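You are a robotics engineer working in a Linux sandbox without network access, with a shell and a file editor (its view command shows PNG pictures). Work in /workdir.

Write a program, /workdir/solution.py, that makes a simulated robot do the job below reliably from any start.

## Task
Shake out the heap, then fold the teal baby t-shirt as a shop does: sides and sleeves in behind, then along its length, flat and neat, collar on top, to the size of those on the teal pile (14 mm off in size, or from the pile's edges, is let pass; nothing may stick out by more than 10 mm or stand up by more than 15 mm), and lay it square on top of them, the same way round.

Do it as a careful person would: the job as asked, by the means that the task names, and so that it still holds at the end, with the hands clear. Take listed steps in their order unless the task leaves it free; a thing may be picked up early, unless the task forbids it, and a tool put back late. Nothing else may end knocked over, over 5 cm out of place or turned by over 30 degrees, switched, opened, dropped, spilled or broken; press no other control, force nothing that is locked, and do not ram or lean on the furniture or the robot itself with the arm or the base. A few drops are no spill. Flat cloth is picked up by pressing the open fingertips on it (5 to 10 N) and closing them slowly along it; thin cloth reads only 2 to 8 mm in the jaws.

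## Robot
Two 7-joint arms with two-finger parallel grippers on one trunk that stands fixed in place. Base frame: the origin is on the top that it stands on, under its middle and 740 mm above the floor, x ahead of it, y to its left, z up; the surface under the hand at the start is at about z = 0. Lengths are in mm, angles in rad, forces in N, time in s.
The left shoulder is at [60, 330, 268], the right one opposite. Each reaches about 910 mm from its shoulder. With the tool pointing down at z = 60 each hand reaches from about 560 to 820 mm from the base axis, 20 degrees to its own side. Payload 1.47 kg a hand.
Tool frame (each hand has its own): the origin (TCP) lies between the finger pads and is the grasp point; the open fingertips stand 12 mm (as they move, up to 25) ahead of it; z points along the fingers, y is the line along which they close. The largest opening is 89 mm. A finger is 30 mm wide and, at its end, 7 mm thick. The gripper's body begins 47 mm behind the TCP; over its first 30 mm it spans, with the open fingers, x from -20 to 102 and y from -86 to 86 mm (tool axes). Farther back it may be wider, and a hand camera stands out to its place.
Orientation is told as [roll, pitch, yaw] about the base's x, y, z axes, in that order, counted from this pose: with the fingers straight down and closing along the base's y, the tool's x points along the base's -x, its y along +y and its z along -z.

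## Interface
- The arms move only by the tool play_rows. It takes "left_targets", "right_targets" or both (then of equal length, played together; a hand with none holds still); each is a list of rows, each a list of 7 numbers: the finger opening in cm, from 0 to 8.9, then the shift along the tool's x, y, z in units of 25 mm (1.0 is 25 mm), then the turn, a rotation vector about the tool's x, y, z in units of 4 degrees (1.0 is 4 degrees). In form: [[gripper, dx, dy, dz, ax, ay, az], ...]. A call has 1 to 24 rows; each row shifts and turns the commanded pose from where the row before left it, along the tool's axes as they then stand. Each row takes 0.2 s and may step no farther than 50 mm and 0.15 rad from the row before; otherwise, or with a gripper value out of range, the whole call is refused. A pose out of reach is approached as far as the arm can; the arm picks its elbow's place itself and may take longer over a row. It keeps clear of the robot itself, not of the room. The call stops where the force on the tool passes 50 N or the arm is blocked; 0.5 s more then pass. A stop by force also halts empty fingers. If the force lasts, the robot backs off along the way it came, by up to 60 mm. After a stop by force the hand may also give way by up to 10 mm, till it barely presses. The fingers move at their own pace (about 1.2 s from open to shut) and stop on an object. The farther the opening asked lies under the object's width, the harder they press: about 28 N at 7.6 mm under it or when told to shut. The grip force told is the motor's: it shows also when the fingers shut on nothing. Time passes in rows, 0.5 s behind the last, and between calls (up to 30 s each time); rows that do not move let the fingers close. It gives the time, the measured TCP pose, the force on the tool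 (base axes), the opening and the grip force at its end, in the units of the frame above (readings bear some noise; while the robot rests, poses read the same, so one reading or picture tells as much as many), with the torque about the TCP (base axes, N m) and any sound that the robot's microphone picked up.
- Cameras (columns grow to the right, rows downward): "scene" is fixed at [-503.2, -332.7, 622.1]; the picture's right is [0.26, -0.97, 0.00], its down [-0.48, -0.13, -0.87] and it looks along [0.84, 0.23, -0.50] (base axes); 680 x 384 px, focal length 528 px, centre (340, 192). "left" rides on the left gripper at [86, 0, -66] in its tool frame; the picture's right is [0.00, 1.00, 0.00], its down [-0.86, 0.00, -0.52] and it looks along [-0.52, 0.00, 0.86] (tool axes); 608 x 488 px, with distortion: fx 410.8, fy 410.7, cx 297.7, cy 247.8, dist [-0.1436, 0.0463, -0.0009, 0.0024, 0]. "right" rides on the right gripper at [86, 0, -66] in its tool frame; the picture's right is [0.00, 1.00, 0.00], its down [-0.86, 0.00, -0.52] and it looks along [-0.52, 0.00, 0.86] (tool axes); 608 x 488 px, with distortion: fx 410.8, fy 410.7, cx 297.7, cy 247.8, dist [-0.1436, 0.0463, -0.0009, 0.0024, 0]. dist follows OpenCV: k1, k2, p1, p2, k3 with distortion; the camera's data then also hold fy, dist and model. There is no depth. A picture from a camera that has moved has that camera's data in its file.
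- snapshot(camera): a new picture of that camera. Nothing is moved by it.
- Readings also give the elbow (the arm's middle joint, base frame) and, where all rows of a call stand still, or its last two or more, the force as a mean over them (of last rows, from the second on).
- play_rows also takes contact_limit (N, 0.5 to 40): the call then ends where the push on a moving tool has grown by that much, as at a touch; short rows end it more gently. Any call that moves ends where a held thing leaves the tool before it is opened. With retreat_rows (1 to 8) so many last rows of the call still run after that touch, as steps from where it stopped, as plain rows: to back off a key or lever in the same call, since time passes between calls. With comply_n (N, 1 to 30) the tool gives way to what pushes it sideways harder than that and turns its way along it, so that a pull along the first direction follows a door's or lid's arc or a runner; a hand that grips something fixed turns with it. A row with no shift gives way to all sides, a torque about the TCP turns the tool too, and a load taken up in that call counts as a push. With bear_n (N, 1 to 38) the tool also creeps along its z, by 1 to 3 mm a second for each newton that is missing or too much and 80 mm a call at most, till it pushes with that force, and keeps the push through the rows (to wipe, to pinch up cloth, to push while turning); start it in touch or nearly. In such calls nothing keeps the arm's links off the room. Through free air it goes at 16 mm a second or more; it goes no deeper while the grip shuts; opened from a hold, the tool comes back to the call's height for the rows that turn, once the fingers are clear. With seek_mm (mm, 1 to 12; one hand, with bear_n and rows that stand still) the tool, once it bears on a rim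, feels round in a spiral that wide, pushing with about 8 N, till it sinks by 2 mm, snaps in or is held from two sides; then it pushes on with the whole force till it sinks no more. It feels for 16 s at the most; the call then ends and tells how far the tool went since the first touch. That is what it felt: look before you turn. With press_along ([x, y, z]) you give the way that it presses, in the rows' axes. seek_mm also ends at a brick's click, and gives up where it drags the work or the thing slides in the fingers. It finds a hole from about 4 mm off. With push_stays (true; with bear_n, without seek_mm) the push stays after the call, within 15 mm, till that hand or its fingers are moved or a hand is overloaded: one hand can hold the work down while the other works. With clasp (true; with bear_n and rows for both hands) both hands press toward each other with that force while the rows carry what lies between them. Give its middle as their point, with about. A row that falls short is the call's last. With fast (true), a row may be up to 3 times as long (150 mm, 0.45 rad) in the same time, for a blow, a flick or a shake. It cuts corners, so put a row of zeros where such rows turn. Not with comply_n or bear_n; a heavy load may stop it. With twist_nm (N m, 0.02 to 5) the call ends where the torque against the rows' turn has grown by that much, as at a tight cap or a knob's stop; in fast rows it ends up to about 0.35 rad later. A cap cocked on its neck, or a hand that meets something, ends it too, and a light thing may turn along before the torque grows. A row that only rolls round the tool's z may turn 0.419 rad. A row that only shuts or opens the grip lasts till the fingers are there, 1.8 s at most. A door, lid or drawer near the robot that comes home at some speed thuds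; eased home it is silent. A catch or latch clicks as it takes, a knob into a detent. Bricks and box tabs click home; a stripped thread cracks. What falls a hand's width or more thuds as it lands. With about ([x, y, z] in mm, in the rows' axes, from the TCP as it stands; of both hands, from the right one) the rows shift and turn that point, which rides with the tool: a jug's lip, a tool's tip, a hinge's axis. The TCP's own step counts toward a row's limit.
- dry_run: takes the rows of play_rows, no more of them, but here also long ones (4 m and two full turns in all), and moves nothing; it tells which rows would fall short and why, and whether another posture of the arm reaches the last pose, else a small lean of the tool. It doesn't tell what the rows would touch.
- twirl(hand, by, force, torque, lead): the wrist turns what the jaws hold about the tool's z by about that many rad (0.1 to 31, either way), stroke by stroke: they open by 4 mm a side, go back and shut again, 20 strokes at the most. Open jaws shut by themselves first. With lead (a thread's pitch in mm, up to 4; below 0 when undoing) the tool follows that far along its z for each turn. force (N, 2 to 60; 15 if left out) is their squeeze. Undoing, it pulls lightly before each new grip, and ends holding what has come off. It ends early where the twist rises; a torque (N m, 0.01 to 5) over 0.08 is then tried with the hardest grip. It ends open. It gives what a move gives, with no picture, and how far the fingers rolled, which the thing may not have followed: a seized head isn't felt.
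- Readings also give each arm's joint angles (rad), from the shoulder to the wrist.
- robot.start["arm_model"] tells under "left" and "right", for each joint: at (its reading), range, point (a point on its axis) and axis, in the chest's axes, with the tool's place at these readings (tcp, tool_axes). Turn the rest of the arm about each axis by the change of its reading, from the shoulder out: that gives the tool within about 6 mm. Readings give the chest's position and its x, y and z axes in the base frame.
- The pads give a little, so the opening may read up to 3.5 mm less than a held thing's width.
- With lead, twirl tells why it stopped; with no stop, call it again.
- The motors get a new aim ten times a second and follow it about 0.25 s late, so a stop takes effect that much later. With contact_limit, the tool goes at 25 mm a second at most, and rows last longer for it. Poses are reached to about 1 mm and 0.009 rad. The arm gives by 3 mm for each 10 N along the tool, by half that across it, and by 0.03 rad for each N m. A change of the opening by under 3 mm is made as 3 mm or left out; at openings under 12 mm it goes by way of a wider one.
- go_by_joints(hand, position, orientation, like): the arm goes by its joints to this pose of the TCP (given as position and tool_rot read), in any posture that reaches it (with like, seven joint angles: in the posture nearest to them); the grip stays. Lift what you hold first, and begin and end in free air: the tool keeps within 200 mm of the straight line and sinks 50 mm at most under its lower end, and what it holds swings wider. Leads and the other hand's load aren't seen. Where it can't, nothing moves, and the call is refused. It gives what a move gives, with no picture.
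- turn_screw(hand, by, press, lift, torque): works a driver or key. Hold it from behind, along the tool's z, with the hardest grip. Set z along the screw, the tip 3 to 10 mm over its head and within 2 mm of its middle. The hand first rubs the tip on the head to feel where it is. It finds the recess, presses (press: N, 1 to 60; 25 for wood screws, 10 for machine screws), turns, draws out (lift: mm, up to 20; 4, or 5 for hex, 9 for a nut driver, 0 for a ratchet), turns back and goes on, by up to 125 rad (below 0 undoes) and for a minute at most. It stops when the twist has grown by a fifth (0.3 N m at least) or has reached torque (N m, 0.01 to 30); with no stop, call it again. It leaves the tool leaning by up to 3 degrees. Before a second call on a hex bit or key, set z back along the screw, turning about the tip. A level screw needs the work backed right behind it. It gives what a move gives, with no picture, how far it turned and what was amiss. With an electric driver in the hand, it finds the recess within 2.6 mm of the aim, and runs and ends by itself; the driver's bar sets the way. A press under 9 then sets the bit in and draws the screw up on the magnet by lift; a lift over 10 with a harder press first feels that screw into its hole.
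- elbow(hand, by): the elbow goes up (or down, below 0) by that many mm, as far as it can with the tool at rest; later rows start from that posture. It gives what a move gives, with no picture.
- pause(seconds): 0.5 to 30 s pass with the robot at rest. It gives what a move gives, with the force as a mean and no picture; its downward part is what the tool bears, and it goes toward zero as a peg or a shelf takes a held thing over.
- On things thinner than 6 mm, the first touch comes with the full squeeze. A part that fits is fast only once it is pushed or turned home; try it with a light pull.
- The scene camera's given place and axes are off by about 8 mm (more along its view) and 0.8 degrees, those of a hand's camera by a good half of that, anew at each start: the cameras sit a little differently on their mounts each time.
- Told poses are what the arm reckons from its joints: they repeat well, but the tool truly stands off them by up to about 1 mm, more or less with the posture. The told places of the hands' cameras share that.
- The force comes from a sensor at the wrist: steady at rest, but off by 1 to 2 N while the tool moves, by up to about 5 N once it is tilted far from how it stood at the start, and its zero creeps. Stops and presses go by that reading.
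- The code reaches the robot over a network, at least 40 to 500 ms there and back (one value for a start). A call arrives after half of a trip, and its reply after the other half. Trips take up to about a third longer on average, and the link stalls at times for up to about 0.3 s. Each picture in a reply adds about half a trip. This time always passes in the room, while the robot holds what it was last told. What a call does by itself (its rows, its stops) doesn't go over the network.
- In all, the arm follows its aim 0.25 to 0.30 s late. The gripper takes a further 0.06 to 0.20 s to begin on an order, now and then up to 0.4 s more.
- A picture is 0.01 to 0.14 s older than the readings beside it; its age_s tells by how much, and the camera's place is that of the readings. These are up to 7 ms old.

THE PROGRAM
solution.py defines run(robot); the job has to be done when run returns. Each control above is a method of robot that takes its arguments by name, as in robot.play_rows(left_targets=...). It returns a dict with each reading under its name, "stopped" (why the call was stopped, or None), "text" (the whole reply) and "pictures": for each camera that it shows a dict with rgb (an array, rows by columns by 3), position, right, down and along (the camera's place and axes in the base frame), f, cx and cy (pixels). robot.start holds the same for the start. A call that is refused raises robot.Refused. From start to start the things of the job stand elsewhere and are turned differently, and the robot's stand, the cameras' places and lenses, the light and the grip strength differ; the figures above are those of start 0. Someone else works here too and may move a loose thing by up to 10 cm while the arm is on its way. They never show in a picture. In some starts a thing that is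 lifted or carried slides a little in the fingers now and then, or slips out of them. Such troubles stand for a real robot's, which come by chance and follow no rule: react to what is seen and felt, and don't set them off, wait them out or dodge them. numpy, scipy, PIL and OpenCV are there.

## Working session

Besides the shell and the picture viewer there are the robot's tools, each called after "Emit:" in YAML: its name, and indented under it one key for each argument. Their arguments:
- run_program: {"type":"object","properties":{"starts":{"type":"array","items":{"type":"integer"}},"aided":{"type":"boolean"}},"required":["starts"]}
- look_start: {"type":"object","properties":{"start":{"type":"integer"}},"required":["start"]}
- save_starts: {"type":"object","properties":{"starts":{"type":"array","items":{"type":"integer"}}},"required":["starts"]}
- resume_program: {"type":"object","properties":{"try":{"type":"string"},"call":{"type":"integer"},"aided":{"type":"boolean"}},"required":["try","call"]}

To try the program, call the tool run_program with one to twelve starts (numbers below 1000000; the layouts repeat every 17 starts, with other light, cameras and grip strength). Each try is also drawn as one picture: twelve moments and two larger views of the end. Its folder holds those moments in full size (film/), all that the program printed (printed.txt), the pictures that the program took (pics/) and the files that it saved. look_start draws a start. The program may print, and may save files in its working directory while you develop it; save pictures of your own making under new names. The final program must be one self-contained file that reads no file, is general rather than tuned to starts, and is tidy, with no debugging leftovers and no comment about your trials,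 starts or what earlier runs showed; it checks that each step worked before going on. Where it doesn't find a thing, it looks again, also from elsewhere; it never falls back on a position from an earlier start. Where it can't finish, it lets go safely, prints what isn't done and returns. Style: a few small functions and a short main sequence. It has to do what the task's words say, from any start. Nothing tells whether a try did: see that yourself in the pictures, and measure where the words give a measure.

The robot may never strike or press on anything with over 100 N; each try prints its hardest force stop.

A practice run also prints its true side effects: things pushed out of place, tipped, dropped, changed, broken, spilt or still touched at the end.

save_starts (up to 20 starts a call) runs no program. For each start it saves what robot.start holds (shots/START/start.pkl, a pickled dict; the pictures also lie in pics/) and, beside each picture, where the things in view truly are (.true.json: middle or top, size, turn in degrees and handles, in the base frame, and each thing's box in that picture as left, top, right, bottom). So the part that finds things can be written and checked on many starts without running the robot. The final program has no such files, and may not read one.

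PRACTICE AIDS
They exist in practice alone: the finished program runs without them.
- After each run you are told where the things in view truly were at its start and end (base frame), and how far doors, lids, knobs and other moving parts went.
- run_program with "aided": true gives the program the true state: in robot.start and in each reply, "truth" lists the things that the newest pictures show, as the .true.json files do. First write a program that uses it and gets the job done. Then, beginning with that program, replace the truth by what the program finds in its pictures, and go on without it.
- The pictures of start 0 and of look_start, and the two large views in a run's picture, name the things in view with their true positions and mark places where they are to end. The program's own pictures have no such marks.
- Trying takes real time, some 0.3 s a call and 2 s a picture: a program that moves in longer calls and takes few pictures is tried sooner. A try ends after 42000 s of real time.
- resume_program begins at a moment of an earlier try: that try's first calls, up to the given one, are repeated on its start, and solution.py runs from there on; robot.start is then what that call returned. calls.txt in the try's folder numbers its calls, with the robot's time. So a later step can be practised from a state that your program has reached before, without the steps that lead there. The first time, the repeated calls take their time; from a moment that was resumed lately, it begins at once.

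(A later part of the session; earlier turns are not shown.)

```bash
cd /workdir; cat dev/p1_motion.py dev/p3_cell.py
```

```text
from itertools import permutations, product

import cv2
import numpy as np
from scipy.ndimage import distance_transform_edt, gaussian_filter1d, map_coordinates, maximum_filter1d
from scipy.optimize import least_squares
from scipy.spatial.transform import Rotation

# Lengths are in mm and angles in degrees. A hand's pose is [x, y, z, yaw, tilt, opening]:
# its camera looks toward the heading `yaw`, and the more steeply down the greater the tilt.
HANDS = ("left", "right")
SIDE = {"left": 1, "right": -1}
BASE = {"left": np.array([60.0, 330.0]), "right": np.array([60.0, -330.0])}
CAMERA = np.array([86.0, 0.0, -66.0])
OPEN = 89.0
# Spheres (x, y, z, radius) that cover a hand, in its tool frame; the last two move out with the fingers.
HAND_SHAPE = np.array([[0, 0, 0, 20], [0, 0, -75, 55], [88, 0, -68, 28], [-15, 0, -125, 48], [0, 0, -180, 45],
                       [0, 20, -62, 24], [0, -20, -62, 24]])
# The robot's mast and arm bases as upright cylinders (x, y, radius, height).
POSTS = np.array([[0, 0, 25, 600], [0, 0, 50, 70], [48, 0, 32, 105], [60, 330, 60, 330], [60, -330, 60, 330]])

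# The flat shirt's outline as (distance from the hem, distance from the middle line).
HALF_PATTERN = np.array([[0, 126], [188, 129], [182, 168], [245, 205], [298, 114], [320, 65], [336, 45]])
PATTERN = np.vstack([HALF_PATTERN, [[324, 0]], HALF_PATTERN[::-1] * [1, -1]]).astype(float)
HEM, LENGTH = 252.0, 336.0


class Setback(Exception):
    """A step did not work as planned."""


# ---------------------------------------------------------------- geometry

def norm(v):
    return np.linalg.norm(v, axis=-1)


def unit(v):
    return np.asarray(v, float) / max(norm(v), 1e-9)


def heading(v):
    return np.degrees(np.arctan2(v[1], v[0]))


def direction(angle):
    return np.array([np.cos(np.radians(angle)), np.sin(np.radians(angle))])


def across(v):
    return np.array([-v[1], v[0]])


def wrap(angle, period=360):
    return (angle + period / 2) % period - period / 2


def tool_axes(yaw, tilt):
    return Rotation.from_euler("yz", [tilt, yaw], degrees=True).as_matrix() @ np.diag([-1.0, 1.0, -1.0])


def tip(opening):
    """How far the fingertips stand ahead of the TCP."""
    return np.sqrt(52.3 ** 2 - (opening / 2 - 10) ** 2) - 26.9


def easy_yaw(hand, at):
    """The yaw at which the wrist is in the middle of its range."""
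    return 180 + heading(np.asarray(at)[:2] - BASE[hand])


def wrist_yaw(hand, at, yaw, period=360):
    return easy_yaw(hand, at) + wrap(yaw - easy_yaw(hand, at), period)


def pose(at, z, yaw, opening, tilt=0.0):
    return np.array([at[0], at[1], z, yaw, tilt, opening], float)


def view_pose(at, height, yaw=180.0, tilt=20.0):
    """The pose that puts the hand's camera at this height over a point."""
    tcp = np.array([at[0], at[1], height]) - tool_axes(yaw, tilt) @ CAMERA
    return pose(tcp, tcp[2], yaw, OPEN, tilt)


def park_pose(hand):
    return pose(BASE[hand] + [200, 130 * SIDE[hand]], 340, 180, OPEN)


def arc(hand, start, goal, count):
    """Poses on the way from one to another that bends round the arm's base."""
    ends = np.array([start[:2], goal[:2]]) - BASE[hand]
    way = np.linspace(start, goal, count + 1)
    way[:, :2] = BASE[hand] + (np.linspace(*norm(ends), count + 1) * direction(np.linspace(*heading(ends.T), count + 1))).T
    return way[1:]


def spheres(p):
    return p[:3] + (HAND_SHAPE[:, :3] * [1, 1 + p[5] / 40, 1]) @ tool_axes(p[3], p[4]).T


def reach_margin(hand, p):
    """By how many mm, or degrees of the wrist, a pose lies inside the arm's range."""
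    wrist = p[:3] - 269 * tool_axes(p[3], p[4])[:, 2]
    span = np.hypot(norm(wrist[:2] - BASE[hand]) - 76, wrist[2] - 268)
    mast = norm(np.linspace(BASE[hand], p[:2], 25)).min() - 75
    other = (norm(spheres(p)[:, :2] - BASE[hand] * [1, -1]) - HAND_SHAPE[:, 3]).min() - 125
    return min(span - 138, 645 - span, mast, other, 2 * (171 - abs(p[3] - easy_yaw(hand, p))))


def within_reach(hand, p):
    """The pose, leaned about its fingertips if it lies too near the arm's base."""
    if reach_margin(hand, p) > 8:
        return p
    leaned = [p + [*(0.43 * tilt * direction(p[3])), 0.17 * abs(tilt), 0, tilt, 0] for tilt in (0, 4, -4, 8, -8)]
    return max(leaned, key=lambda q: min(reach_margin(hand, q), 8))


def post_margin(p, posts=POSTS):
    centres = spheres(p)[:, None]
    beside = norm(centres[..., :2] - posts[:, :2]) - posts[:, 2]
    above = np.maximum(centres[..., 2] - posts[:, 3], 0)
    return (np.hypot(np.maximum(beside, 0), above) - HAND_SHAPE[:, 3:]).min()


def pair_margin(left, right):
    """The gap between the two hands, or between the two arms seen from above."""
    hands = norm(spheres(left)[:, None] - spheres(right)) - HAND_SHAPE[:, 3] - HAND_SHAPE[:, 3:]
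    arms = [np.linspace(BASE[hand], p[:2], 25) for hand, p in zip(HANDS, (left, right))]
    return min(hands.min(), norm(arms[0][:, None] - arms[1]).min() - 90)


# ---------------------------------------------------------------- motion

class Arms:
    """Moves both hands through waypoints and keeps track of their commanded poses."""

    def __init__(self, robot):
        self.robot, self.reading = robot, robot.start
        self.at, self.frame = {}, {}
        for hand in HANDS:
            where = self.reading[hand + "_position"]
            self.at[hand] = pose(where, 0, easy_yaw(hand, where), 0)
            self.sync(hand)
            self.at[hand][5] = self.opening(hand) if self.opening(hand) > 15 else 0

    def opening(self, hand):
        return self.reading[hand + "_gripper_width"]

    def force(self, hand):
        return np.array(self.reading[hand + "_ft_force"])

    def sync(self, hand):
        """Take the measured pose as the commanded one."""
        turn = Rotation.from_euler("xyz", self.reading[hand + "_tool_rot"])
        _, tilt, yaw = turn.as_euler("xyz", degrees=True)
        at = self.at[hand]
        at[:5] = *self.reading[hand + "_position"], at[3] + wrap(yaw - at[3]), tilt
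        self.frame[hand] = turn.as_matrix() @ tool_axes(0, 0)

    def rows(self, hand, poses):
        rows = []
        for p in poses:
            frame, to = self.frame[hand], tool_axes(p[3], p[4])
            shift = frame.T @ (p[:3] - self.at[hand][:3]) / 25
            turn = Rotation.from_matrix(frame.T @ to).as_rotvec(degrees=True) / 4
            rows.append([float(v) for v in (np.clip(p[5] / 10, 0, 8.9), *shift, *turn)])
            self.at[hand], self.frame[hand] = p.copy(), to
        return rows

    def move(self, paths, step=45.0, **options):
        """Play the hands' waypoints together, in rows of at most `step` mm."""
        paths = {h: [self.at[h], *np.atleast_2d(np.array(p, float))] for h, p in paths.items()}
        count = max(len(p) for p in paths.values())
        paths = {h: np.array(p + [p[-1]] * (count - len(p))) for h, p in paths.items()}
        turn = 20.0 if step > 49 else 7.5
        times = []
        for i in range(count - 1):
            legs = np.array([p[i + 1] - p[i] for p in paths.values()])
            n = max(1, int(np.ceil(max(norm(legs[:, :3]).max() / step, norm(legs[:, 3:5]).max() / turn))))
            times += list(i + np.arange(1, n + 1) / n)
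        if step > 49:
            options["fast"] = True
        for first in range(0, len(times), 24):
            rows = {h + "_targets": self.rows(h, np.array([np.interp(times[first:first + 24], range(count), c)
                                                           for c in p.T]).T) for h, p in paths.items()}
            self.reading = self.robot.play_rows(**rows, **options)
            if not self.arrived(paths, "contact_limit" in options):
                break

    def arrived(self, hands, may_touch):
        stopped = self.reading["stopped"]
        for hand in hands:
            miss = norm(self.reading[hand + "_position"] - self.at[hand][:3])
            if stopped or miss > 4 + 0.4 * norm(self.force(hand)):
                self.sync(hand)
                if not stopped and miss > 15:
                    stopped = f"the {hand} hand fell short by {miss:.0f} mm"
        if stopped and not (may_touch and "as was asked" in stopped):
            raise Setback(stopped)
        return not stopped

    def swing(self, hand, goal):
        """Go by the joints, so that the elbow ends above the line from the arm's base to its hand."""
        easy = easy_yaw(hand, goal)
        like = np.radians([SIDE[hand] * (180 - easy), 0, 0, 115, 0, 80, SIDE[hand] * (goal[3] - easy)])
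        try:
            self.reading = self.robot.go_by_joints(hand=hand, position=goal[:3].tolist(), like=like.tolist(),
                                                   orientation=np.radians([0, goal[4], wrap(goal[3])]).tolist())
        except self.robot.Refused:
            return self.move({hand: arc(hand, self.at[hand], goal, 12)})
        self.at[hand][:5], self.frame[hand] = goal[:5], tool_axes(goal[3], goal[4])
        self.arrived([hand], False)

    def shifted(self, hand, dx=0.0, dy=0.0, dz=0.0, opening=None):
        p = self.at[hand] + [dx, dy, dz, 0, 0, 0]
        p[5] = p[5] if opening is None else opening
        return p


# ---------------------------------------------------------------- the robot at its table

def far(start, goal):
    return norm((goal - start)[[0, 1, 3, 4]]) > 95


def raised(poses, heights):
    return {hand: poses[hand] + [0, 0, max(0, z - poses[hand][2]), 0, 0, 0] for hand, z in zip(HANDS, heights)}


class Cell(Arms):
    """The arms with their cameras and what they know of the table."""

    MAP_CENTRE, MAP_HALF = np.array([260.0, -100.0]), (380, 720)

    def __init__(self, robot):
        super().__init__(robot)
        self.mount = {hand: np.zeros(6) for hand in HANDS}
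        self.map_origin = self.MAP_CENTRE - self.MAP_HALF
        self.table = self.room = self.spot = self.shirt_at = self.pile_at = None

    def picture(self, hand):
        return remounted(self.robot.snapshot(camera=hand)["pictures"][hand], self.mount[hand])

    def travel(self, goals):
        """Go to these poses by the safest route through free air; a hand without one keeps out of the way."""
        parks = {hand: park_pose(hand) for hand in HANDS}
        goals = {**parks, **goals}
        routes = [] if any(far(self.at[hand], goals[hand]) for hand in HANDS) else [[goals]]
        for heights, (first, _) in product(((260, 260), (260, 430), (430, 260)), permutations(HANDS)):
            up, aside, over = (raised(poses, heights) for poses in (self.at, parks, goals))
            routes += [[up, {**up, first: over[first]}, over, goals],
                       [up, {**up, first: aside[first]}, {**over, first: aside[first]}, over, goals]]
        for stage in min(routes, key=self.risk):
            for hand in HANDS:
                if far(self.at[hand], stage[hand]):
                    self.swing(hand, stage[hand])
            if max(np.abs(stage[hand] - self.at[hand])[:6 if stage is goals else 5].max() for hand in HANDS) > 0.5:
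                self.move(stage, step=80)

    def risk(self, route):
        risk = 0
        for start, goal in zip([self.at] + route, route):
            length = max(norm(goal[hand][:5] - start[hand][:5]) for hand in HANDS)
            if length > 1:
                margins = self.margins({hand: arc(hand, start[hand], goal[hand], 12) for hand in HANDS}, 20)
                risk += np.sum(np.minimum(np.subtract(margins, 15), 0) ** 2) + length + 100
        return risk

    def margins(self, plan, berth=0):
        """The room that the hands have along their tracks: to things, to the ends of their reach, to each other."""
        room = [min(reach_margin(hand, p), self.clearance(p)) for hand in plan for p in plan[hand]]
        count = len(room) // len(plan)
        pairs = zip(*(plan.get(hand, [park_pose(hand)] * count) for hand in HANDS))
        return room + [pair_margin(*pair) - berth for pair in pairs]

    def pieces(self, picture, near, z):
        """The pieces of cloth on the table that a picture shows, the nearest to a point first."""
        view = TopView(picture, near, z, (330, 400))
        pieces = [Cloth(view, c) for c in outlines(grow(grow(view.teal, 2), -2))]
        return sorted((c for c in pieces if sample(self.table, c.centre - self.map_origin)),
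                      key=lambda c: norm(c.centre - near))

    def find(self, near, z=2.0, height=520):
        """The piece of cloth nearest to a point; it is looked for from several places."""
        for attempt in range(5):
            hand = "left" if near[1] > -100 else "right"
            over = np.clip(near, [190, -750], [400, 450]) + 70 * (attempt > 1) * direction(120 * attempt)
            self.travel({hand: view_pose(over, min(height + 60 * attempt, 560), 180 + 25 * SIDE[hand] * (attempt % 2))})
            for cloth in self.pieces(self.picture(hand), near, z)[:1]:
                near = cloth.centre
                if cloth.whole or attempt == 4:
                    return cloth
        raise Setback("the cloth is not to be seen")

    def find_shirt(self, z=2.0, height=520):
        cloth = self.find(self.shirt_at, z, height)
        self.shirt_at = cloth.centre
        return cloth

    def relief(self, at, floor):
        """Two pictures from side by side, and the height of everything round a point."""
        hand, pictures = "left" if at[1] > -100 else "right", []
        for aside in (45, -45):
            self.travel({hand: view_pose(np.maximum(at + [25, aside], [190, -750]), floor + 315, 180, 24)})
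            pictures.append(self.picture(hand))
        return Relief(pictures, at, floor)

    def posts(self):
        return np.vstack([POSTS, [*self.pile_at, 115, 50]])

    def clearance(self, p):
        """The gap between a hand and what stands on the table, which is taken to lean away upward."""
        if self.room is None:
            return post_margin(p)
        fingers = Frame(p[:2], direction(p[3])).place(list(product((-15, 15), (-p[5] / 2 - 7, p[5] / 2 + 7))))
        centres = np.vstack([spheres(p), np.c_[fingers, [p[2] - 25] * 4]])
        room = sample(self.room, centres[:, :2] - self.map_origin) - np.r_[HAND_SHAPE[:, 3], [3] * 4]
        return min(post_margin(p, self.posts()), (room + 0.33 * centres[:, 2] + 3 * np.maximum(centres[:, 2] - 320, 0)).min())

    def assign(self, *choices):
        """Give each track of the best choice the hand, and the way round, that leave the most room."""
        plans = []
        for rank, tracks in enumerate(choices):
            for hands, turns in product(permutations(HANDS, len(tracks)), product((0, 180), repeat=len(tracks))):
                plan = {hand: np.array(track) for hand, track in zip(hands, tracks)}
                for (hand, track), turn in zip(plan.items(), turns):
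                    middle = track.mean(0)
                    track[:, 3] += wrist_yaw(hand, middle, middle[3] + turn) - middle[3]
                    track[:] = [within_reach(hand, p) for p in track]
                margins = self.margins(plan)
                plans.append((min(margins), np.minimum(margins, 40).mean() - 0.005 * sum(turns) - 2 * rank, plan))
        least, _, plan = max(plans, key=lambda p: 3 * min(p[0], 10) + p[1])
        self.least, self.best = least, plan
        return plan if least > -8 else None

    def pinch(self, plan, slide=None):
        """Set the open fingertips on the cloth at each track's first pose, and close them while they slide along it."""
        self.travel({hand: track[0] + [0, 0, 105, 0, 0, 0] for hand, track in plan.items()})
        paths = {}
        for hand, track in plan.items():
            down, width = track[0], track[0, 5]
            way = 8 * unit(self.shirt_at - down[:2]) if slide is None else slide
            paths[hand] = [down + [0, 0, dz, 0, 0, 0] for dz in (4, 0, 0)]
            for share in (0.2, 0.4, 0.6, 1.0):
                left = width * (1 - share)
                paths[hand].append(down + [*(share * way), tip(left) - tip(width), 0, 0, left - width])
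        self.move(paths, step=12)
        self.check_hold(plan)

    def check_hold(self, hands):
        if any(self.opening(hand) < 1.1 for hand in hands):
            raise Setback("there is no cloth in the jaws")

    def carry(self, plan, step=45.0):
        self.move({hand: track[1:] for hand, track in plan.items()}, step)
        self.check_hold(plan)

    def press(self, hand, at, yaw, height, opening=OPEN, force=8):
        """Set the fingertips down on cloth that stands at most this high."""
        self.travel({hand: pose(at, tip(opening) + height + 50, yaw, opening)})
        self.move({hand: self.shifted(hand, dz=-50)}, step=12)
        self.move({hand: self.shifted(hand, dz=-44)}, step=4, contact_limit=force)

    def release(self, hands, way=(0, 0), opening=24):
        """Open, and brush the held edge out along `way` in rising."""
        self.move({hand: [self.shifted(hand, *np.multiply(way, share), dz, opening)
                          for share, dz in ((0, 0), (0, 0), (0.6, 2), (1, 25), (1, 110))] for hand in hands})

    def let_go(self):
        """After a setback: open the jaws, and rise clear of the table."""
        self.move({hand: [self.shifted(hand, opening=max(self.at[hand][5], 30))] * 3
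                   + [self.shifted(hand, dz=max(0, 150 - self.at[hand][2]), opening=max(self.at[hand][5], 30))] for hand in HANDS})


def survey(cell):
    """Look the table over, calibrate the cameras, and find the heap, the pile and room to work."""
    stations = [([280, 100], [280, -520], 520, 180), ([280, 210], [280, -330], 420, 95),
                ([430, 120], [430, -300], 480, 265), ([280, 330], [280, -150], 520, 180)]
    pictures, views = {hand: [] for hand in HANDS}, []
    for *places, height, yaw in stations:
        cell.travel({hand: view_pose(at, height, yaw) for hand, at in zip(HANDS, places)})
        for hand in HANDS:
            pictures[hand].append(cell.robot.snapshot(camera=hand)["pictures"][hand])
    for hand, y in zip(HANDS, (150, -350)):
        cell.mount[hand] = mount_error(pictures[hand], np.array([260, y]))
        views += [TopView(remounted(p, cell.mount[hand]), cell.MAP_CENTRE, 2, cell.MAP_HALF) for p in pictures[hand]]
    bare = [view.bare_table() for view in views]
    votes = np.sum(bare, axis=0)
    cell.table = filled(cv2.convexHull(np.concatenate(outlines(votes > 0, 20000)))[:, 0], votes.shape)
    teal = opened(np.any([view.teal for view in views], axis=0) & (votes == 0), 6)
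    pieces = [c for c in outlines(teal) if cell.table[filled(c, votes.shape)].mean() > 0.7]
    if len(pieces) < 2:
        raise Setback("the shirt and the pile are not both to be seen")
    heap, pile = sorted(pieces[:2], key=lambda c: cv2.contourArea(c) / np.prod(cv2.minAreaRect(c)[1]))
    cell.shirt_at, cell.pile_at = heap.mean(0) + cell.map_origin, pile.mean(0) + cell.map_origin
    clear_below = 2 * votes >= np.sum([view.seen & ~view.teal for view in views], axis=0).clip(1)
    clear_above = np.any([view.raised(mask | view.teal, 70) for view, mask in zip(views, bare)], axis=0)
    cloth = grow(filled(heap, votes.shape) | filled(pile, votes.shape), 12)
    cell.room = -depth_map(grow(grow(clear_below & clear_above | cloth, 14), -14))
    cell.spot = work_spot(cell)


def work_spot(cell):
    """The middle of the best place to spread the shirt, with its length along x."""
    spots = np.array(list(product(range(200, 330, 2), range(-120, 140, 4))), float)
    shape = PATTERN - [LENGTH / 2, 0]
    rim = np.vstack([shape, -shape, [[-LENGTH / 2, 0], [LENGTH / 2, 0]]])
    places = spots[:, None] + rim
    posts = (norm(places[:, :, None] - cell.posts()[:, :2]) - cell.posts()[:, 2]).min(2)
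    room = np.minimum(sample(cell.room, places - cell.map_origin), posts).min(1)
    return spots[np.argmax(np.minimum(room, 25) - 1.5 * np.abs(spots[:, 1]))]
```

```bash
cd /workdir; cat dev/p2_vision.py
```

```text
# ---------------------------------------------------------------- seeing

def project(picture, points):
    """Pixel places of points in the base frame."""
    rays = (points - picture["position"]) @ camera_axes(picture)
    x, y = rays[..., 0] / rays[..., 2], rays[..., 1] / rays[..., 2]
    k1, k2, p1, p2, _ = picture["dist"]
    r2 = x * x + y * y
    scale = np.where((rays[..., 2] > 1) & (r2 < 1.5), 1 + k1 * r2 + k2 * r2 * r2, 1e3)
    u = picture["cx"] + picture["f"] * (x * scale + 2 * p1 * x * y + p2 * (r2 + 2 * x * x))
    v = picture["cy"] + picture["fy"] * (y * scale + 2 * p2 * x * y + p1 * (r2 + 2 * y * y))
    return u.astype(np.float32), v.astype(np.float32)


def camera_axes(picture):
    return np.array([picture[name] for name in ("right", "down", "along")]).T


def remounted(picture, error):
    """The picture with its camera shifted and turned by `error`, given in the camera's axes."""
    axes = camera_axes(picture)
    right, down, along = (axes @ Rotation.from_rotvec(error[3:], degrees=True).as_matrix()).T
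    return dict(picture, position=picture["position"] + axes @ error[:3], right=right, down=down, along=along)


class TopView:
    """A picture redrawn on the level z, one pixel to the mm: pixel = (x, y) - origin."""

    def __init__(self, picture, centre, z=2.0, half=(330, 330)):
        self.picture, self.origin, self.level = picture, np.round(centre[:2]) - half, z
        x, y = np.meshgrid(*(first + np.arange(2 * h) for first, h in zip(self.origin, half)))
        u, v = project(picture, np.dstack([x, y, np.full(x.shape, z)]))
        rgb = np.ascontiguousarray(picture["rgb"])
        self.rgb = cv2.remap(rgb, u, v, cv2.INTER_LINEAR)
        fingers = cv2.blur(rgb.max(2), (5, 5)) < 55
        fingers[:rgb.shape[0] * 2 // 3] = False
        clear = ~grow(opened(fingers, 5), 6)
        self.seen = grow(cv2.remap(clear.astype(np.uint8), u, v, cv2.INTER_NEAREST), -2)
        smooth = cv2.GaussianBlur(self.rgb.astype(np.float32), (0, 0), 1.2)
        self.light = smooth.mean(2)
        red, green, blue = np.moveaxis(smooth / (3 * self.light[..., None] + 15), 2, 0)
        self.yellowness = (red + green) / 2 - blue
        wood = self.seen & (self.yellowness > 0.07)
        self.greenness = green - red - (np.median((green - red)[wood]) if wood.any() else -0.07)
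        self.tint = self.yellowness - (np.median(self.yellowness[wood]) if wood.any() else 0.12)
        self.teal = self.seen & (self.greenness > 0.095)

    def grain(self, scale=6):
        """Local contrast, free of shading."""
        level = np.log(self.light + 10)
        return level - cv2.GaussianBlur(level, (0, 0), scale)

    def bare_table(self):
        rough = cv2.blur(np.abs(self.grain()), (13, 13)) > 0.05
        return opened(self.seen & (self.greenness < 0.04) & (self.yellowness > 0.04) & ~rough, 8)

    def raised(self, mask, z):
        """Where the lines of sight onto a mask pass through the level z."""
        *foot, height = self.picture["position"] - [*self.origin, 0]
        shrink = cv2.getRotationMatrix2D(tuple(foot), 0, 1 - z / height)
        return cv2.warpAffine(mask.astype(np.uint8), shrink, mask.shape[::-1]) > 0


def grow(mask, by):
    """Widen a mask by some mm, or shrink it if `by` is negative."""
    disc = cv2.getStructuringElement(cv2.MORPH_ELLIPSE, (2 * abs(by) + 1,) * 2)
    return (cv2.dilate if by > 0 else cv2.erode)(mask.astype(np.uint8), disc) > 0


def opened(mask, by):
    return grow(grow(mask, -by), by)


def outlines(mask, least=6000):
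    found = cv2.findContours(mask.astype(np.uint8), cv2.RETR_EXTERNAL, cv2.CHAIN_APPROX_NONE)[0]
    return sorted((c[:, 0] for c in found if cv2.contourArea(c) > least), key=cv2.contourArea, reverse=True)


def filled(polygon, shape):
    return cv2.fillPoly(np.zeros(shape, np.uint8), [np.round(polygon).astype(np.int32)], 1) > 0


def depth_map(mask):
    """How far each pixel lies outside a mask (negative: inside)."""
    return distance_transform_edt(~mask) - distance_transform_edt(mask)


def sample(image, places):
    x, y = np.moveaxis(np.round(places).astype(int), -1, 0)
    return image[np.clip(y, 0, image.shape[0] - 1), np.clip(x, 0, image.shape[1] - 1)]


def mount_error(pictures, centre):
    """Find how a hand's camera sits on its mount, so that the table agrees in all its pictures."""
    error = np.zeros(6)
    for _ in range(2):
        views = [TopView(remounted(p, error), centre, 0) for p in pictures]
        layers = [(v.grain(), grow(v.bare_table(), -26)) for v in views]
        pairs = [(a, b, matches(*layers[a], *layers[b])) for a in range(len(views)) for b in range(a)]
        pairs = [(views[a].picture, views[b].picture, m + np.tile(views[0].origin, 2)) for a, b, m in pairs if len(m)]

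        def misfit(change):
            gaps = [landing(a, m[:, :2], change) - landing(b, m[:, 2:], change) for a, b, m in pairs]
            return np.concatenate([g.ravel() for g in gaps] + [(error + change) / np.repeat([4, 0.5], 3)])

        error = error + least_squares(misfit, np.zeros(6), loss="cauchy").x
    return error


def matches(first, first_ok, second, second_ok, size=24, reach=22):
    """Places (x1, y1, x2, y2) at which the same patch of wood shows in two top views."""
    found, edge = [], size + reach
    for y, x in np.argwhere((first_ok & second_ok)[edge:-edge:20, edge:-edge:20]) * 20 + edge:
        score = cv2.matchTemplate(second[y - edge:y + edge, x - edge:x + edge],
                                  first[y - size:y + size, x - size:x + size], cv2.TM_CCOEFF_NORMED)
        _, best, _, (dx, dy) = cv2.minMaxLoc(score)
        if best > 0.45:
            found.append([x, y, x + dx - reach, y + dy - reach])
    return np.array(found, float)


def landing(picture, places, change):
    """Where the rays through these places on the table land once the camera is remounted."""
    moved = remounted(picture, change)
    rays = (np.c_[places, np.zeros(len(places))] - picture["position"]) @ camera_axes(picture) @ camera_axes(moved).T
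    return (moved["position"] - rays * moved["position"][2] / rays[:, 2:])[:, :2]


class Cloth:
    """The silhouette of one piece of teal cloth in a top view."""

    def __init__(self, view, contour):
        hull = filled(cv2.convexHull(contour)[:, 0], view.seen.shape)
        printed = opened(hull & view.seen & ~view.teal & (np.abs(view.tint) > 0.055), 2)
        contour = outlines(grow(grow(filled(contour, hull.shape) | printed, 2), -2), 0)[0]
        self.view, self.mask = view, filled(contour, hull.shape)
        self.whole = not (grow(self.mask, 3) & ~view.seen).any()
        self.area = self.mask.sum()
        self.points = np.argwhere(self.mask)[::7, ::-1] + view.origin
        self.centre = self.points.mean(0)
        self.yellow = np.argwhere(self.mask & (view.tint > 0.045))[:, ::-1] + view.origin
        self.face_up = len(self.yellow) > 150
        loop = contour[::1 if cv2.contourArea(contour, True) > 0 else -1] + view.origin
        run = np.cumsum(norm(loop - np.roll(loop, 1, 0)))
        self.outline = np.array([np.interp(np.arange(0, run[-1], 2.0), run, c) for c in loop.T]).T
        self.stitched = self.stitching() > 0.03

    def corners(self, arm=15):
        """Convex corners as (place on the outline, inward direction, turn), the sharpest first."""
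        before = self.outline - np.roll(self.outline, arm, 0)
        after = np.roll(self.outline, -arm, 0) - self.outline
        turn = wrap(heading(after.T) - heading(before.T))
        peak = (turn == maximum_filter1d(turn, 2 * arm - 5, mode="wrap")) & (turn > 35)
        order = sorted(np.flatnonzero(peak), key=lambda i: -turn[i])
        return [(i, unit(unit(after[i]) - unit(before[i])), turn[i]) for i in order]

    def stitching(self):
        """For each place on the outline, how clearly a stitched line runs a finger's width inside it."""
        smooth = gaussian_filter1d(self.outline, 5, axis=0, mode="wrap")
        ahead = np.roll(smooth, -5, 0) - np.roll(smooth, 5, 0)
        inward = (across(ahead.T) / norm(ahead)).T
        places = smooth[:, None] + inward[:, None] * np.arange(4, 29)[:, None] - self.view.origin
        shade = gaussian_filter1d(map_coordinates(self.view.grain(), places.T[::-1], order=1), 6, mode="wrap")
        return (np.minimum(shade[:-10], shade[10:]) - shade[5:-5]).max(0)

    def nearest(self, places):
        """The points of the outline that lie nearest to some places."""
        return self.outline[norm(self.outline - np.array(places)[:, None]).argmin(1)]


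class Relief:
    """The height of the surface round a point: the level at which two pictures of it agree."""

    def __init__(self, pictures, centre, floor):
        self.pictures, self.origin = pictures, np.round(centre) - 130
        levels, scores = floor + np.arange(-9, 63, 1.5), []
        for z in levels:
            views = [TopView(p, centre, z, (130, 130)) for p in pictures]
            first, second = (view.grain(3) * grow(view.seen, -8) for view in views)
            both, *own = (cv2.GaussianBlur(a, (0, 0), 4) for a in (first * second, first ** 2, second ** 2))
            scores.append(both / np.sqrt(own[0] * own[1] + 1e-12))
        self.height, self.sure = levels[np.argmax(scores, 0)], opened(np.max(scores, 0) > 0.65, 5)

    def within(self, frame, size):
        """The measured points (x, y, z) inside a rectangle."""
        points = np.c_[np.argwhere(self.sure)[:, ::-1] + self.origin, self.height[self.sure]]
        return points[(np.abs(frame.local(points[:, :2])) < np.divide(size, 2)).all(1)]


class Frame:
    """A shirt's own axes: `along` runs from the hem to the collar."""

    def __init__(self, origin, along):
        self.origin, self.along, self.side = np.array(origin, float), unit(along), across(unit(along))

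    def place(self, local):
        return self.origin + np.array(local, float) @ [self.along, self.side]

    def local(self, place):
        return (place - self.origin) @ np.transpose([self.along, self.side])


def fit_pattern(cloth, guess, length=LENGTH, left=131):
    """Fit the shirt's outline, without its sleeves and up to a distance along and to its left, to a silhouette.
    Gives the axes at the middle of the hem, and how far the outline is off."""
    depth = depth_map(cloth.mask)
    rim = np.concatenate([np.linspace(a, b, int(norm(b - a) / 6), False)
                          for a, b in zip(PATTERN, np.roll(PATTERN, -1, 0))])
    rim = rim[(rim[:, 0] <= length) & (rim[:, 1] > -131) & (rim[:, 1] < left)]

    def gaps(fit):
        places = Frame(fit[:2], direction(fit[2])).place(rim) - cloth.view.origin
        return map_coordinates(depth, places.T[::-1], order=1, mode="nearest")

    fit = least_squares(gaps, [*guess.origin, heading(guess.along)], loss="soft_l1", f_scale=3).x
    return Frame(fit[:2], direction(fit[2])), np.percentile(np.abs(gaps(fit)), 92)


def fit_body(cloth):
    """Fit the part below the armpits, with the hem toward the robot."""
    return fit_pattern(cloth, Frame([np.percentile(cloth.points[:, 0], 2), cloth.centre[1]], [1, 0]), 170)


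def box(cloth, along):
    """The axes at the middle of the rectangle that a folded shirt fills, and its length and width."""
    angle = cv2.minAreaRect(cloth.outline.astype(np.float32))[2]
    frame = Frame(cloth.centre, direction(heading(along) + wrap(angle - heading(along), 90)))
    stations = np.linspace(-45, 45, 7)
    slope = np.polyfit(stations, [np.mean(edges(cloth, frame, at)) for at in stations], 1)[0]
    frame = Frame(cloth.centre, frame.along + slope * frame.side)
    local = frame.local(cloth.outline)
    low, high = np.median([edges(cloth, frame, at) for at in stations], axis=0)
    first, last = np.percentile(local[:, 0], [3, 99])
    return Frame(frame.place([(first + last) / 2, (low + high) / 2]), frame.along), np.array([last - first, high - low])


def edges(cloth, frame, at):
    """Where the cloth ends on either side, at this distance along the frame."""
    local = frame.local(cloth.outline)
    sides = local[np.abs(local[:, 0] - at) < 5, 1]
    if not len(sides):
        raise Setback("the shirt is not where it should be")
    return sides.min(), sides.max()


def print_direction(cloth):
    """From the bee's body to its wings, which is the way to the collar."""
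    view = cloth.view
    wings = grow(cloth.mask, -8) & ~view.teal & (view.tint < -0.07) & (view.light > np.median(view.light[cloth.mask]))
    wings = np.argwhere(opened(wings, 3))[:, ::-1] + view.origin
    if not cloth.face_up or len(wings) < 50:
        raise Setback("the print is not to be seen")
    return unit(wings.mean(0) - cloth.yellow.mean(0))


def patch(view, frame, half):
    """A square cut from a top view, squared to a frame."""
    matrix = np.c_[frame.along, frame.side, frame.place([-half, -half]) - view.origin]
    return cv2.warpAffine(view.grain(), matrix, (2 * half + 1,) * 2, flags=cv2.WARP_INVERSE_MAP | cv2.INTER_LINEAR)


def recognise(face, view, guess):
    """The axes of the patch `face` where it shows in a top view, and how well it matches."""
    best, found = 0, guess
    for turn in np.arange(-60, 61):
        frame = Frame(guess.origin, direction(heading(guess.along) + turn))
        _, score, _, at = cv2.minMaxLoc(cv2.matchTemplate(patch(view, frame, len(face) // 2 + 110), face, cv2.TM_CCOEFF_NORMED))
        if score > best:
            best, found = score, Frame(frame.place(np.subtract(at, 110)), frame.along)
    return found, best
```

```bash
cd /workdir; cat dev/p4_unfold.py
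```

```text
# ---------------------------------------------------------------- shaking out

def grip_pose(at, yaw, opening):
    return pose(at, tip(opening) + 0.5, yaw, opening)


def shake(cell, hands):
    flicks = V["flicks"] + [(0, 0, 0)] * 3
    cell.move({hand: [cell.shifted(hand, *flick) for flick in flicks] for hand in hands}, step=145)


def lift_and_lay(cell, plan, slide=None):
    """Each track holds the grip, three poses on the way up, and the way down onto the table."""
    cell.pinch(plan, slide)
    cell.carry({hand: track[:4] for hand, track in plan.items()})
    if slide is None:
        shake(cell, plan)
    cell.carry({hand: track[3:] for hand, track in plan.items()})
    track = next(iter(plan.values()))
    way = unit(track[-1, :2] - track[-2, :2])
    spare = min(cell.clearance(track[-1] + [*(22 * way), 0, 0, 0, 24]) for track in plan.values())
    cell.release(plan, way * np.clip(22 + spare, 0, 22))
    cell.shirt_at = cell.spot


def one_tip_plan(cell, cloth, skip, near=None):
    """Hang the shirt from a tip and draw it out to the left: another tip then lies at its right end."""
    def promise(corner):
        at = cloth.outline[corner[0]]
        stitched = np.take(cloth.stitched, corner[0] + np.arange(-20, 21), mode="wrap").mean()
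        return 100 * stitched + corner[2] / 2 + norm(at - cloth.centre) if near is None else -norm(at - near)

    tips = sorted(cloth.corners(), key=promise, reverse=True)
    for i, inward, _ in tips[skip % 3:] + tips:
        grip = grip_pose(cloth.outline[i] + 16 * inward, heading(inward), 36)
        start, end, choices = cell.spot - [0, 165], cell.spot + [0, 185], []
        for yaw in grip[3] + wrap(270 - grip[3]) + np.array([0, 180, -180]):
            choices.append([[grip, pose(grip, 100, grip[3], 0), pose((grip[:2] + cell.spot) / 2, 300, grip[3], 0),
                             pose(cell.spot, 440, yaw, 0), pose(start, 400, yaw, 0), pose(start, 365, yaw, 0), pose(end, 34, yaw, 0)]])
        plan = cell.assign(choices[0]) or cell.assign(*choices[1:])
        if plan:
            return plan
    raise Setback("no tip of the shirt is within reach")


def two_hand_plan(cell, places, drop, span, start, end):
    """Tracks that lay out what hangs `drop` mm below two grips, along x between two distances from the work spot."""
    choices, middle = [], places.mean(0)
    turn = wrap(90 - heading(places[1] - places[0]), 180)
    for inset, skew in product((0, 10, 20), (0, 15, 35, -35)):
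        first, last = (cell.spot + [x - np.sign(x) * inset / 2, 0] for x in (start, end))
        top = cell.spot + V["peel"] * (last - cell.spot)
        way = [(top, drop + 60), (cell.spot, drop + 100), (first, drop + 60), (first, drop + 22), (last, 31)]
        choices.append([])
        for place in places:
            aside = span / 2 * direction(heading(place - middle) + turn)
            yaw = heading(middle - place) - skew * np.sign(aside[1])
            choices[-1].append([grip_pose(place, yaw, 30), pose(place + 0.7 * (top - middle), 0.7 * drop, yaw, 0)]
                               + [pose(at + aside, z, yaw + turn, 0) for at, z in way])
    return cell.assign(*choices)


def two_tips_plan(cell, cloth, held):
    """Take the tip that hung lowest from the last grips, and the tip that lies farthest from it."""
    hull = cv2.convexHull(cloth.outline.astype(np.float32))[:, 0]
    reach = norm(hull[:, None] - held)
    lowest = hull[np.argmax(reach.sum(1) * (reach.min(1) > 110))]
    tips = lowest, hull[norm(hull - lowest).argmax()]
    places = np.array([at + 13 * unit(cloth.points[norm(cloth.points - at) < 40].mean(0) - at) for at in tips])
    span = norm(places[1] - places[0])
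    return two_hand_plan(cell, places, 238, span, -168, 72) if span > 200 else None


def lay_by_hem(cell, cloth, frame):
    """Lift the shirt by its hem and draw it toward the robot again."""
    places = cloth.nearest(frame.place([[-20, 146], [-20, -146]])) + 13 * np.outer([-1, 1], frame.side) + 3 * frame.along
    plan = two_hand_plan(cell, places, 318, HEM - 26, 170, -150)
    if not plan:
        raise Setback("there is no room to take the hem")
    lift_and_lay(cell, plan, 15 * frame.along)


def turn_collar(cell, frame, crease):
    """Turn back the shoulders, which have flopped onto the shirt; the fingers skim over the layers under them."""
    choices = []
    for end in (297, 287, 277):
        choices.append([fold_track(frame.place([2 * crease - 298, side]), frame.place([end, side]), heading(frame.side), 40, 7)
                        for side in (V["shoulder"], -V["shoulder"])])
        for track in choices[-1]:
            track[0][2] += V["skim"]
    plan = cell.assign(*choices)
    if not plan:
        raise Setback("there is no room to turn the collar back")
    fold_over(cell, plan, frame.along)


def spread_face_down(cell):
    """Shake the shirt out until it lies flat with its print underneath and its hem toward the robot."""
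    done, held = ["none"], None
    for attempt in range(V["lays"]):
        cloth = cell.find_shirt()
        body, body_misfit = fit_body(cloth)
        frame, misfit = fit_pattern(cloth, body)
        local = body.local(cloth.outline)
        crease = np.median(np.sort(local[np.abs(local[:, 1]) < 50, 0])[-45:])
        log("sleeves", np.abs(np.percentile(local[:, 1], [0, 100])).round(), round(body_misfit), round(misfit), round(crease))
        try:
            if body_misfit < 12 and not cloth.face_up:
                if misfit < 12:
                    return cloth, frame
                if 215 < crease < 275 and done[-1] != "collar":
                    done.append("collar")
                    log("WAY collar")
                    turn_collar(cell, body, crease)
                    continue
                if done[-1] != "hem":
                    done.append("hem")
                    log("WAY hem")
                    lay_by_hem(cell, cloth, body)
                    continue
            way, plan = "tips", None
            if body_misfit < 12:
                way, plan = "tip", one_tip_plan(cell, cloth, 0, body.place([250, -230 if cloth.face_up else 230]))
            elif done[-1] in ("tip", "tips") and done[-2:] != ["tips"] * 2:
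                plan = two_tips_plan(cell, cloth, held)
            if not plan:
                way, plan = "tip", one_tip_plan(cell, cloth, done.count("tip"))
            done.append(way)
            log("WAY", way)
            held = np.array([track[-1, :2] for track in plan.values()])
            lift_and_lay(cell, plan)
        except Setback as e:
            log("  SETBACK", e)
            cell.let_go()
    raise Setback("the shirt would not spread out flat")
```

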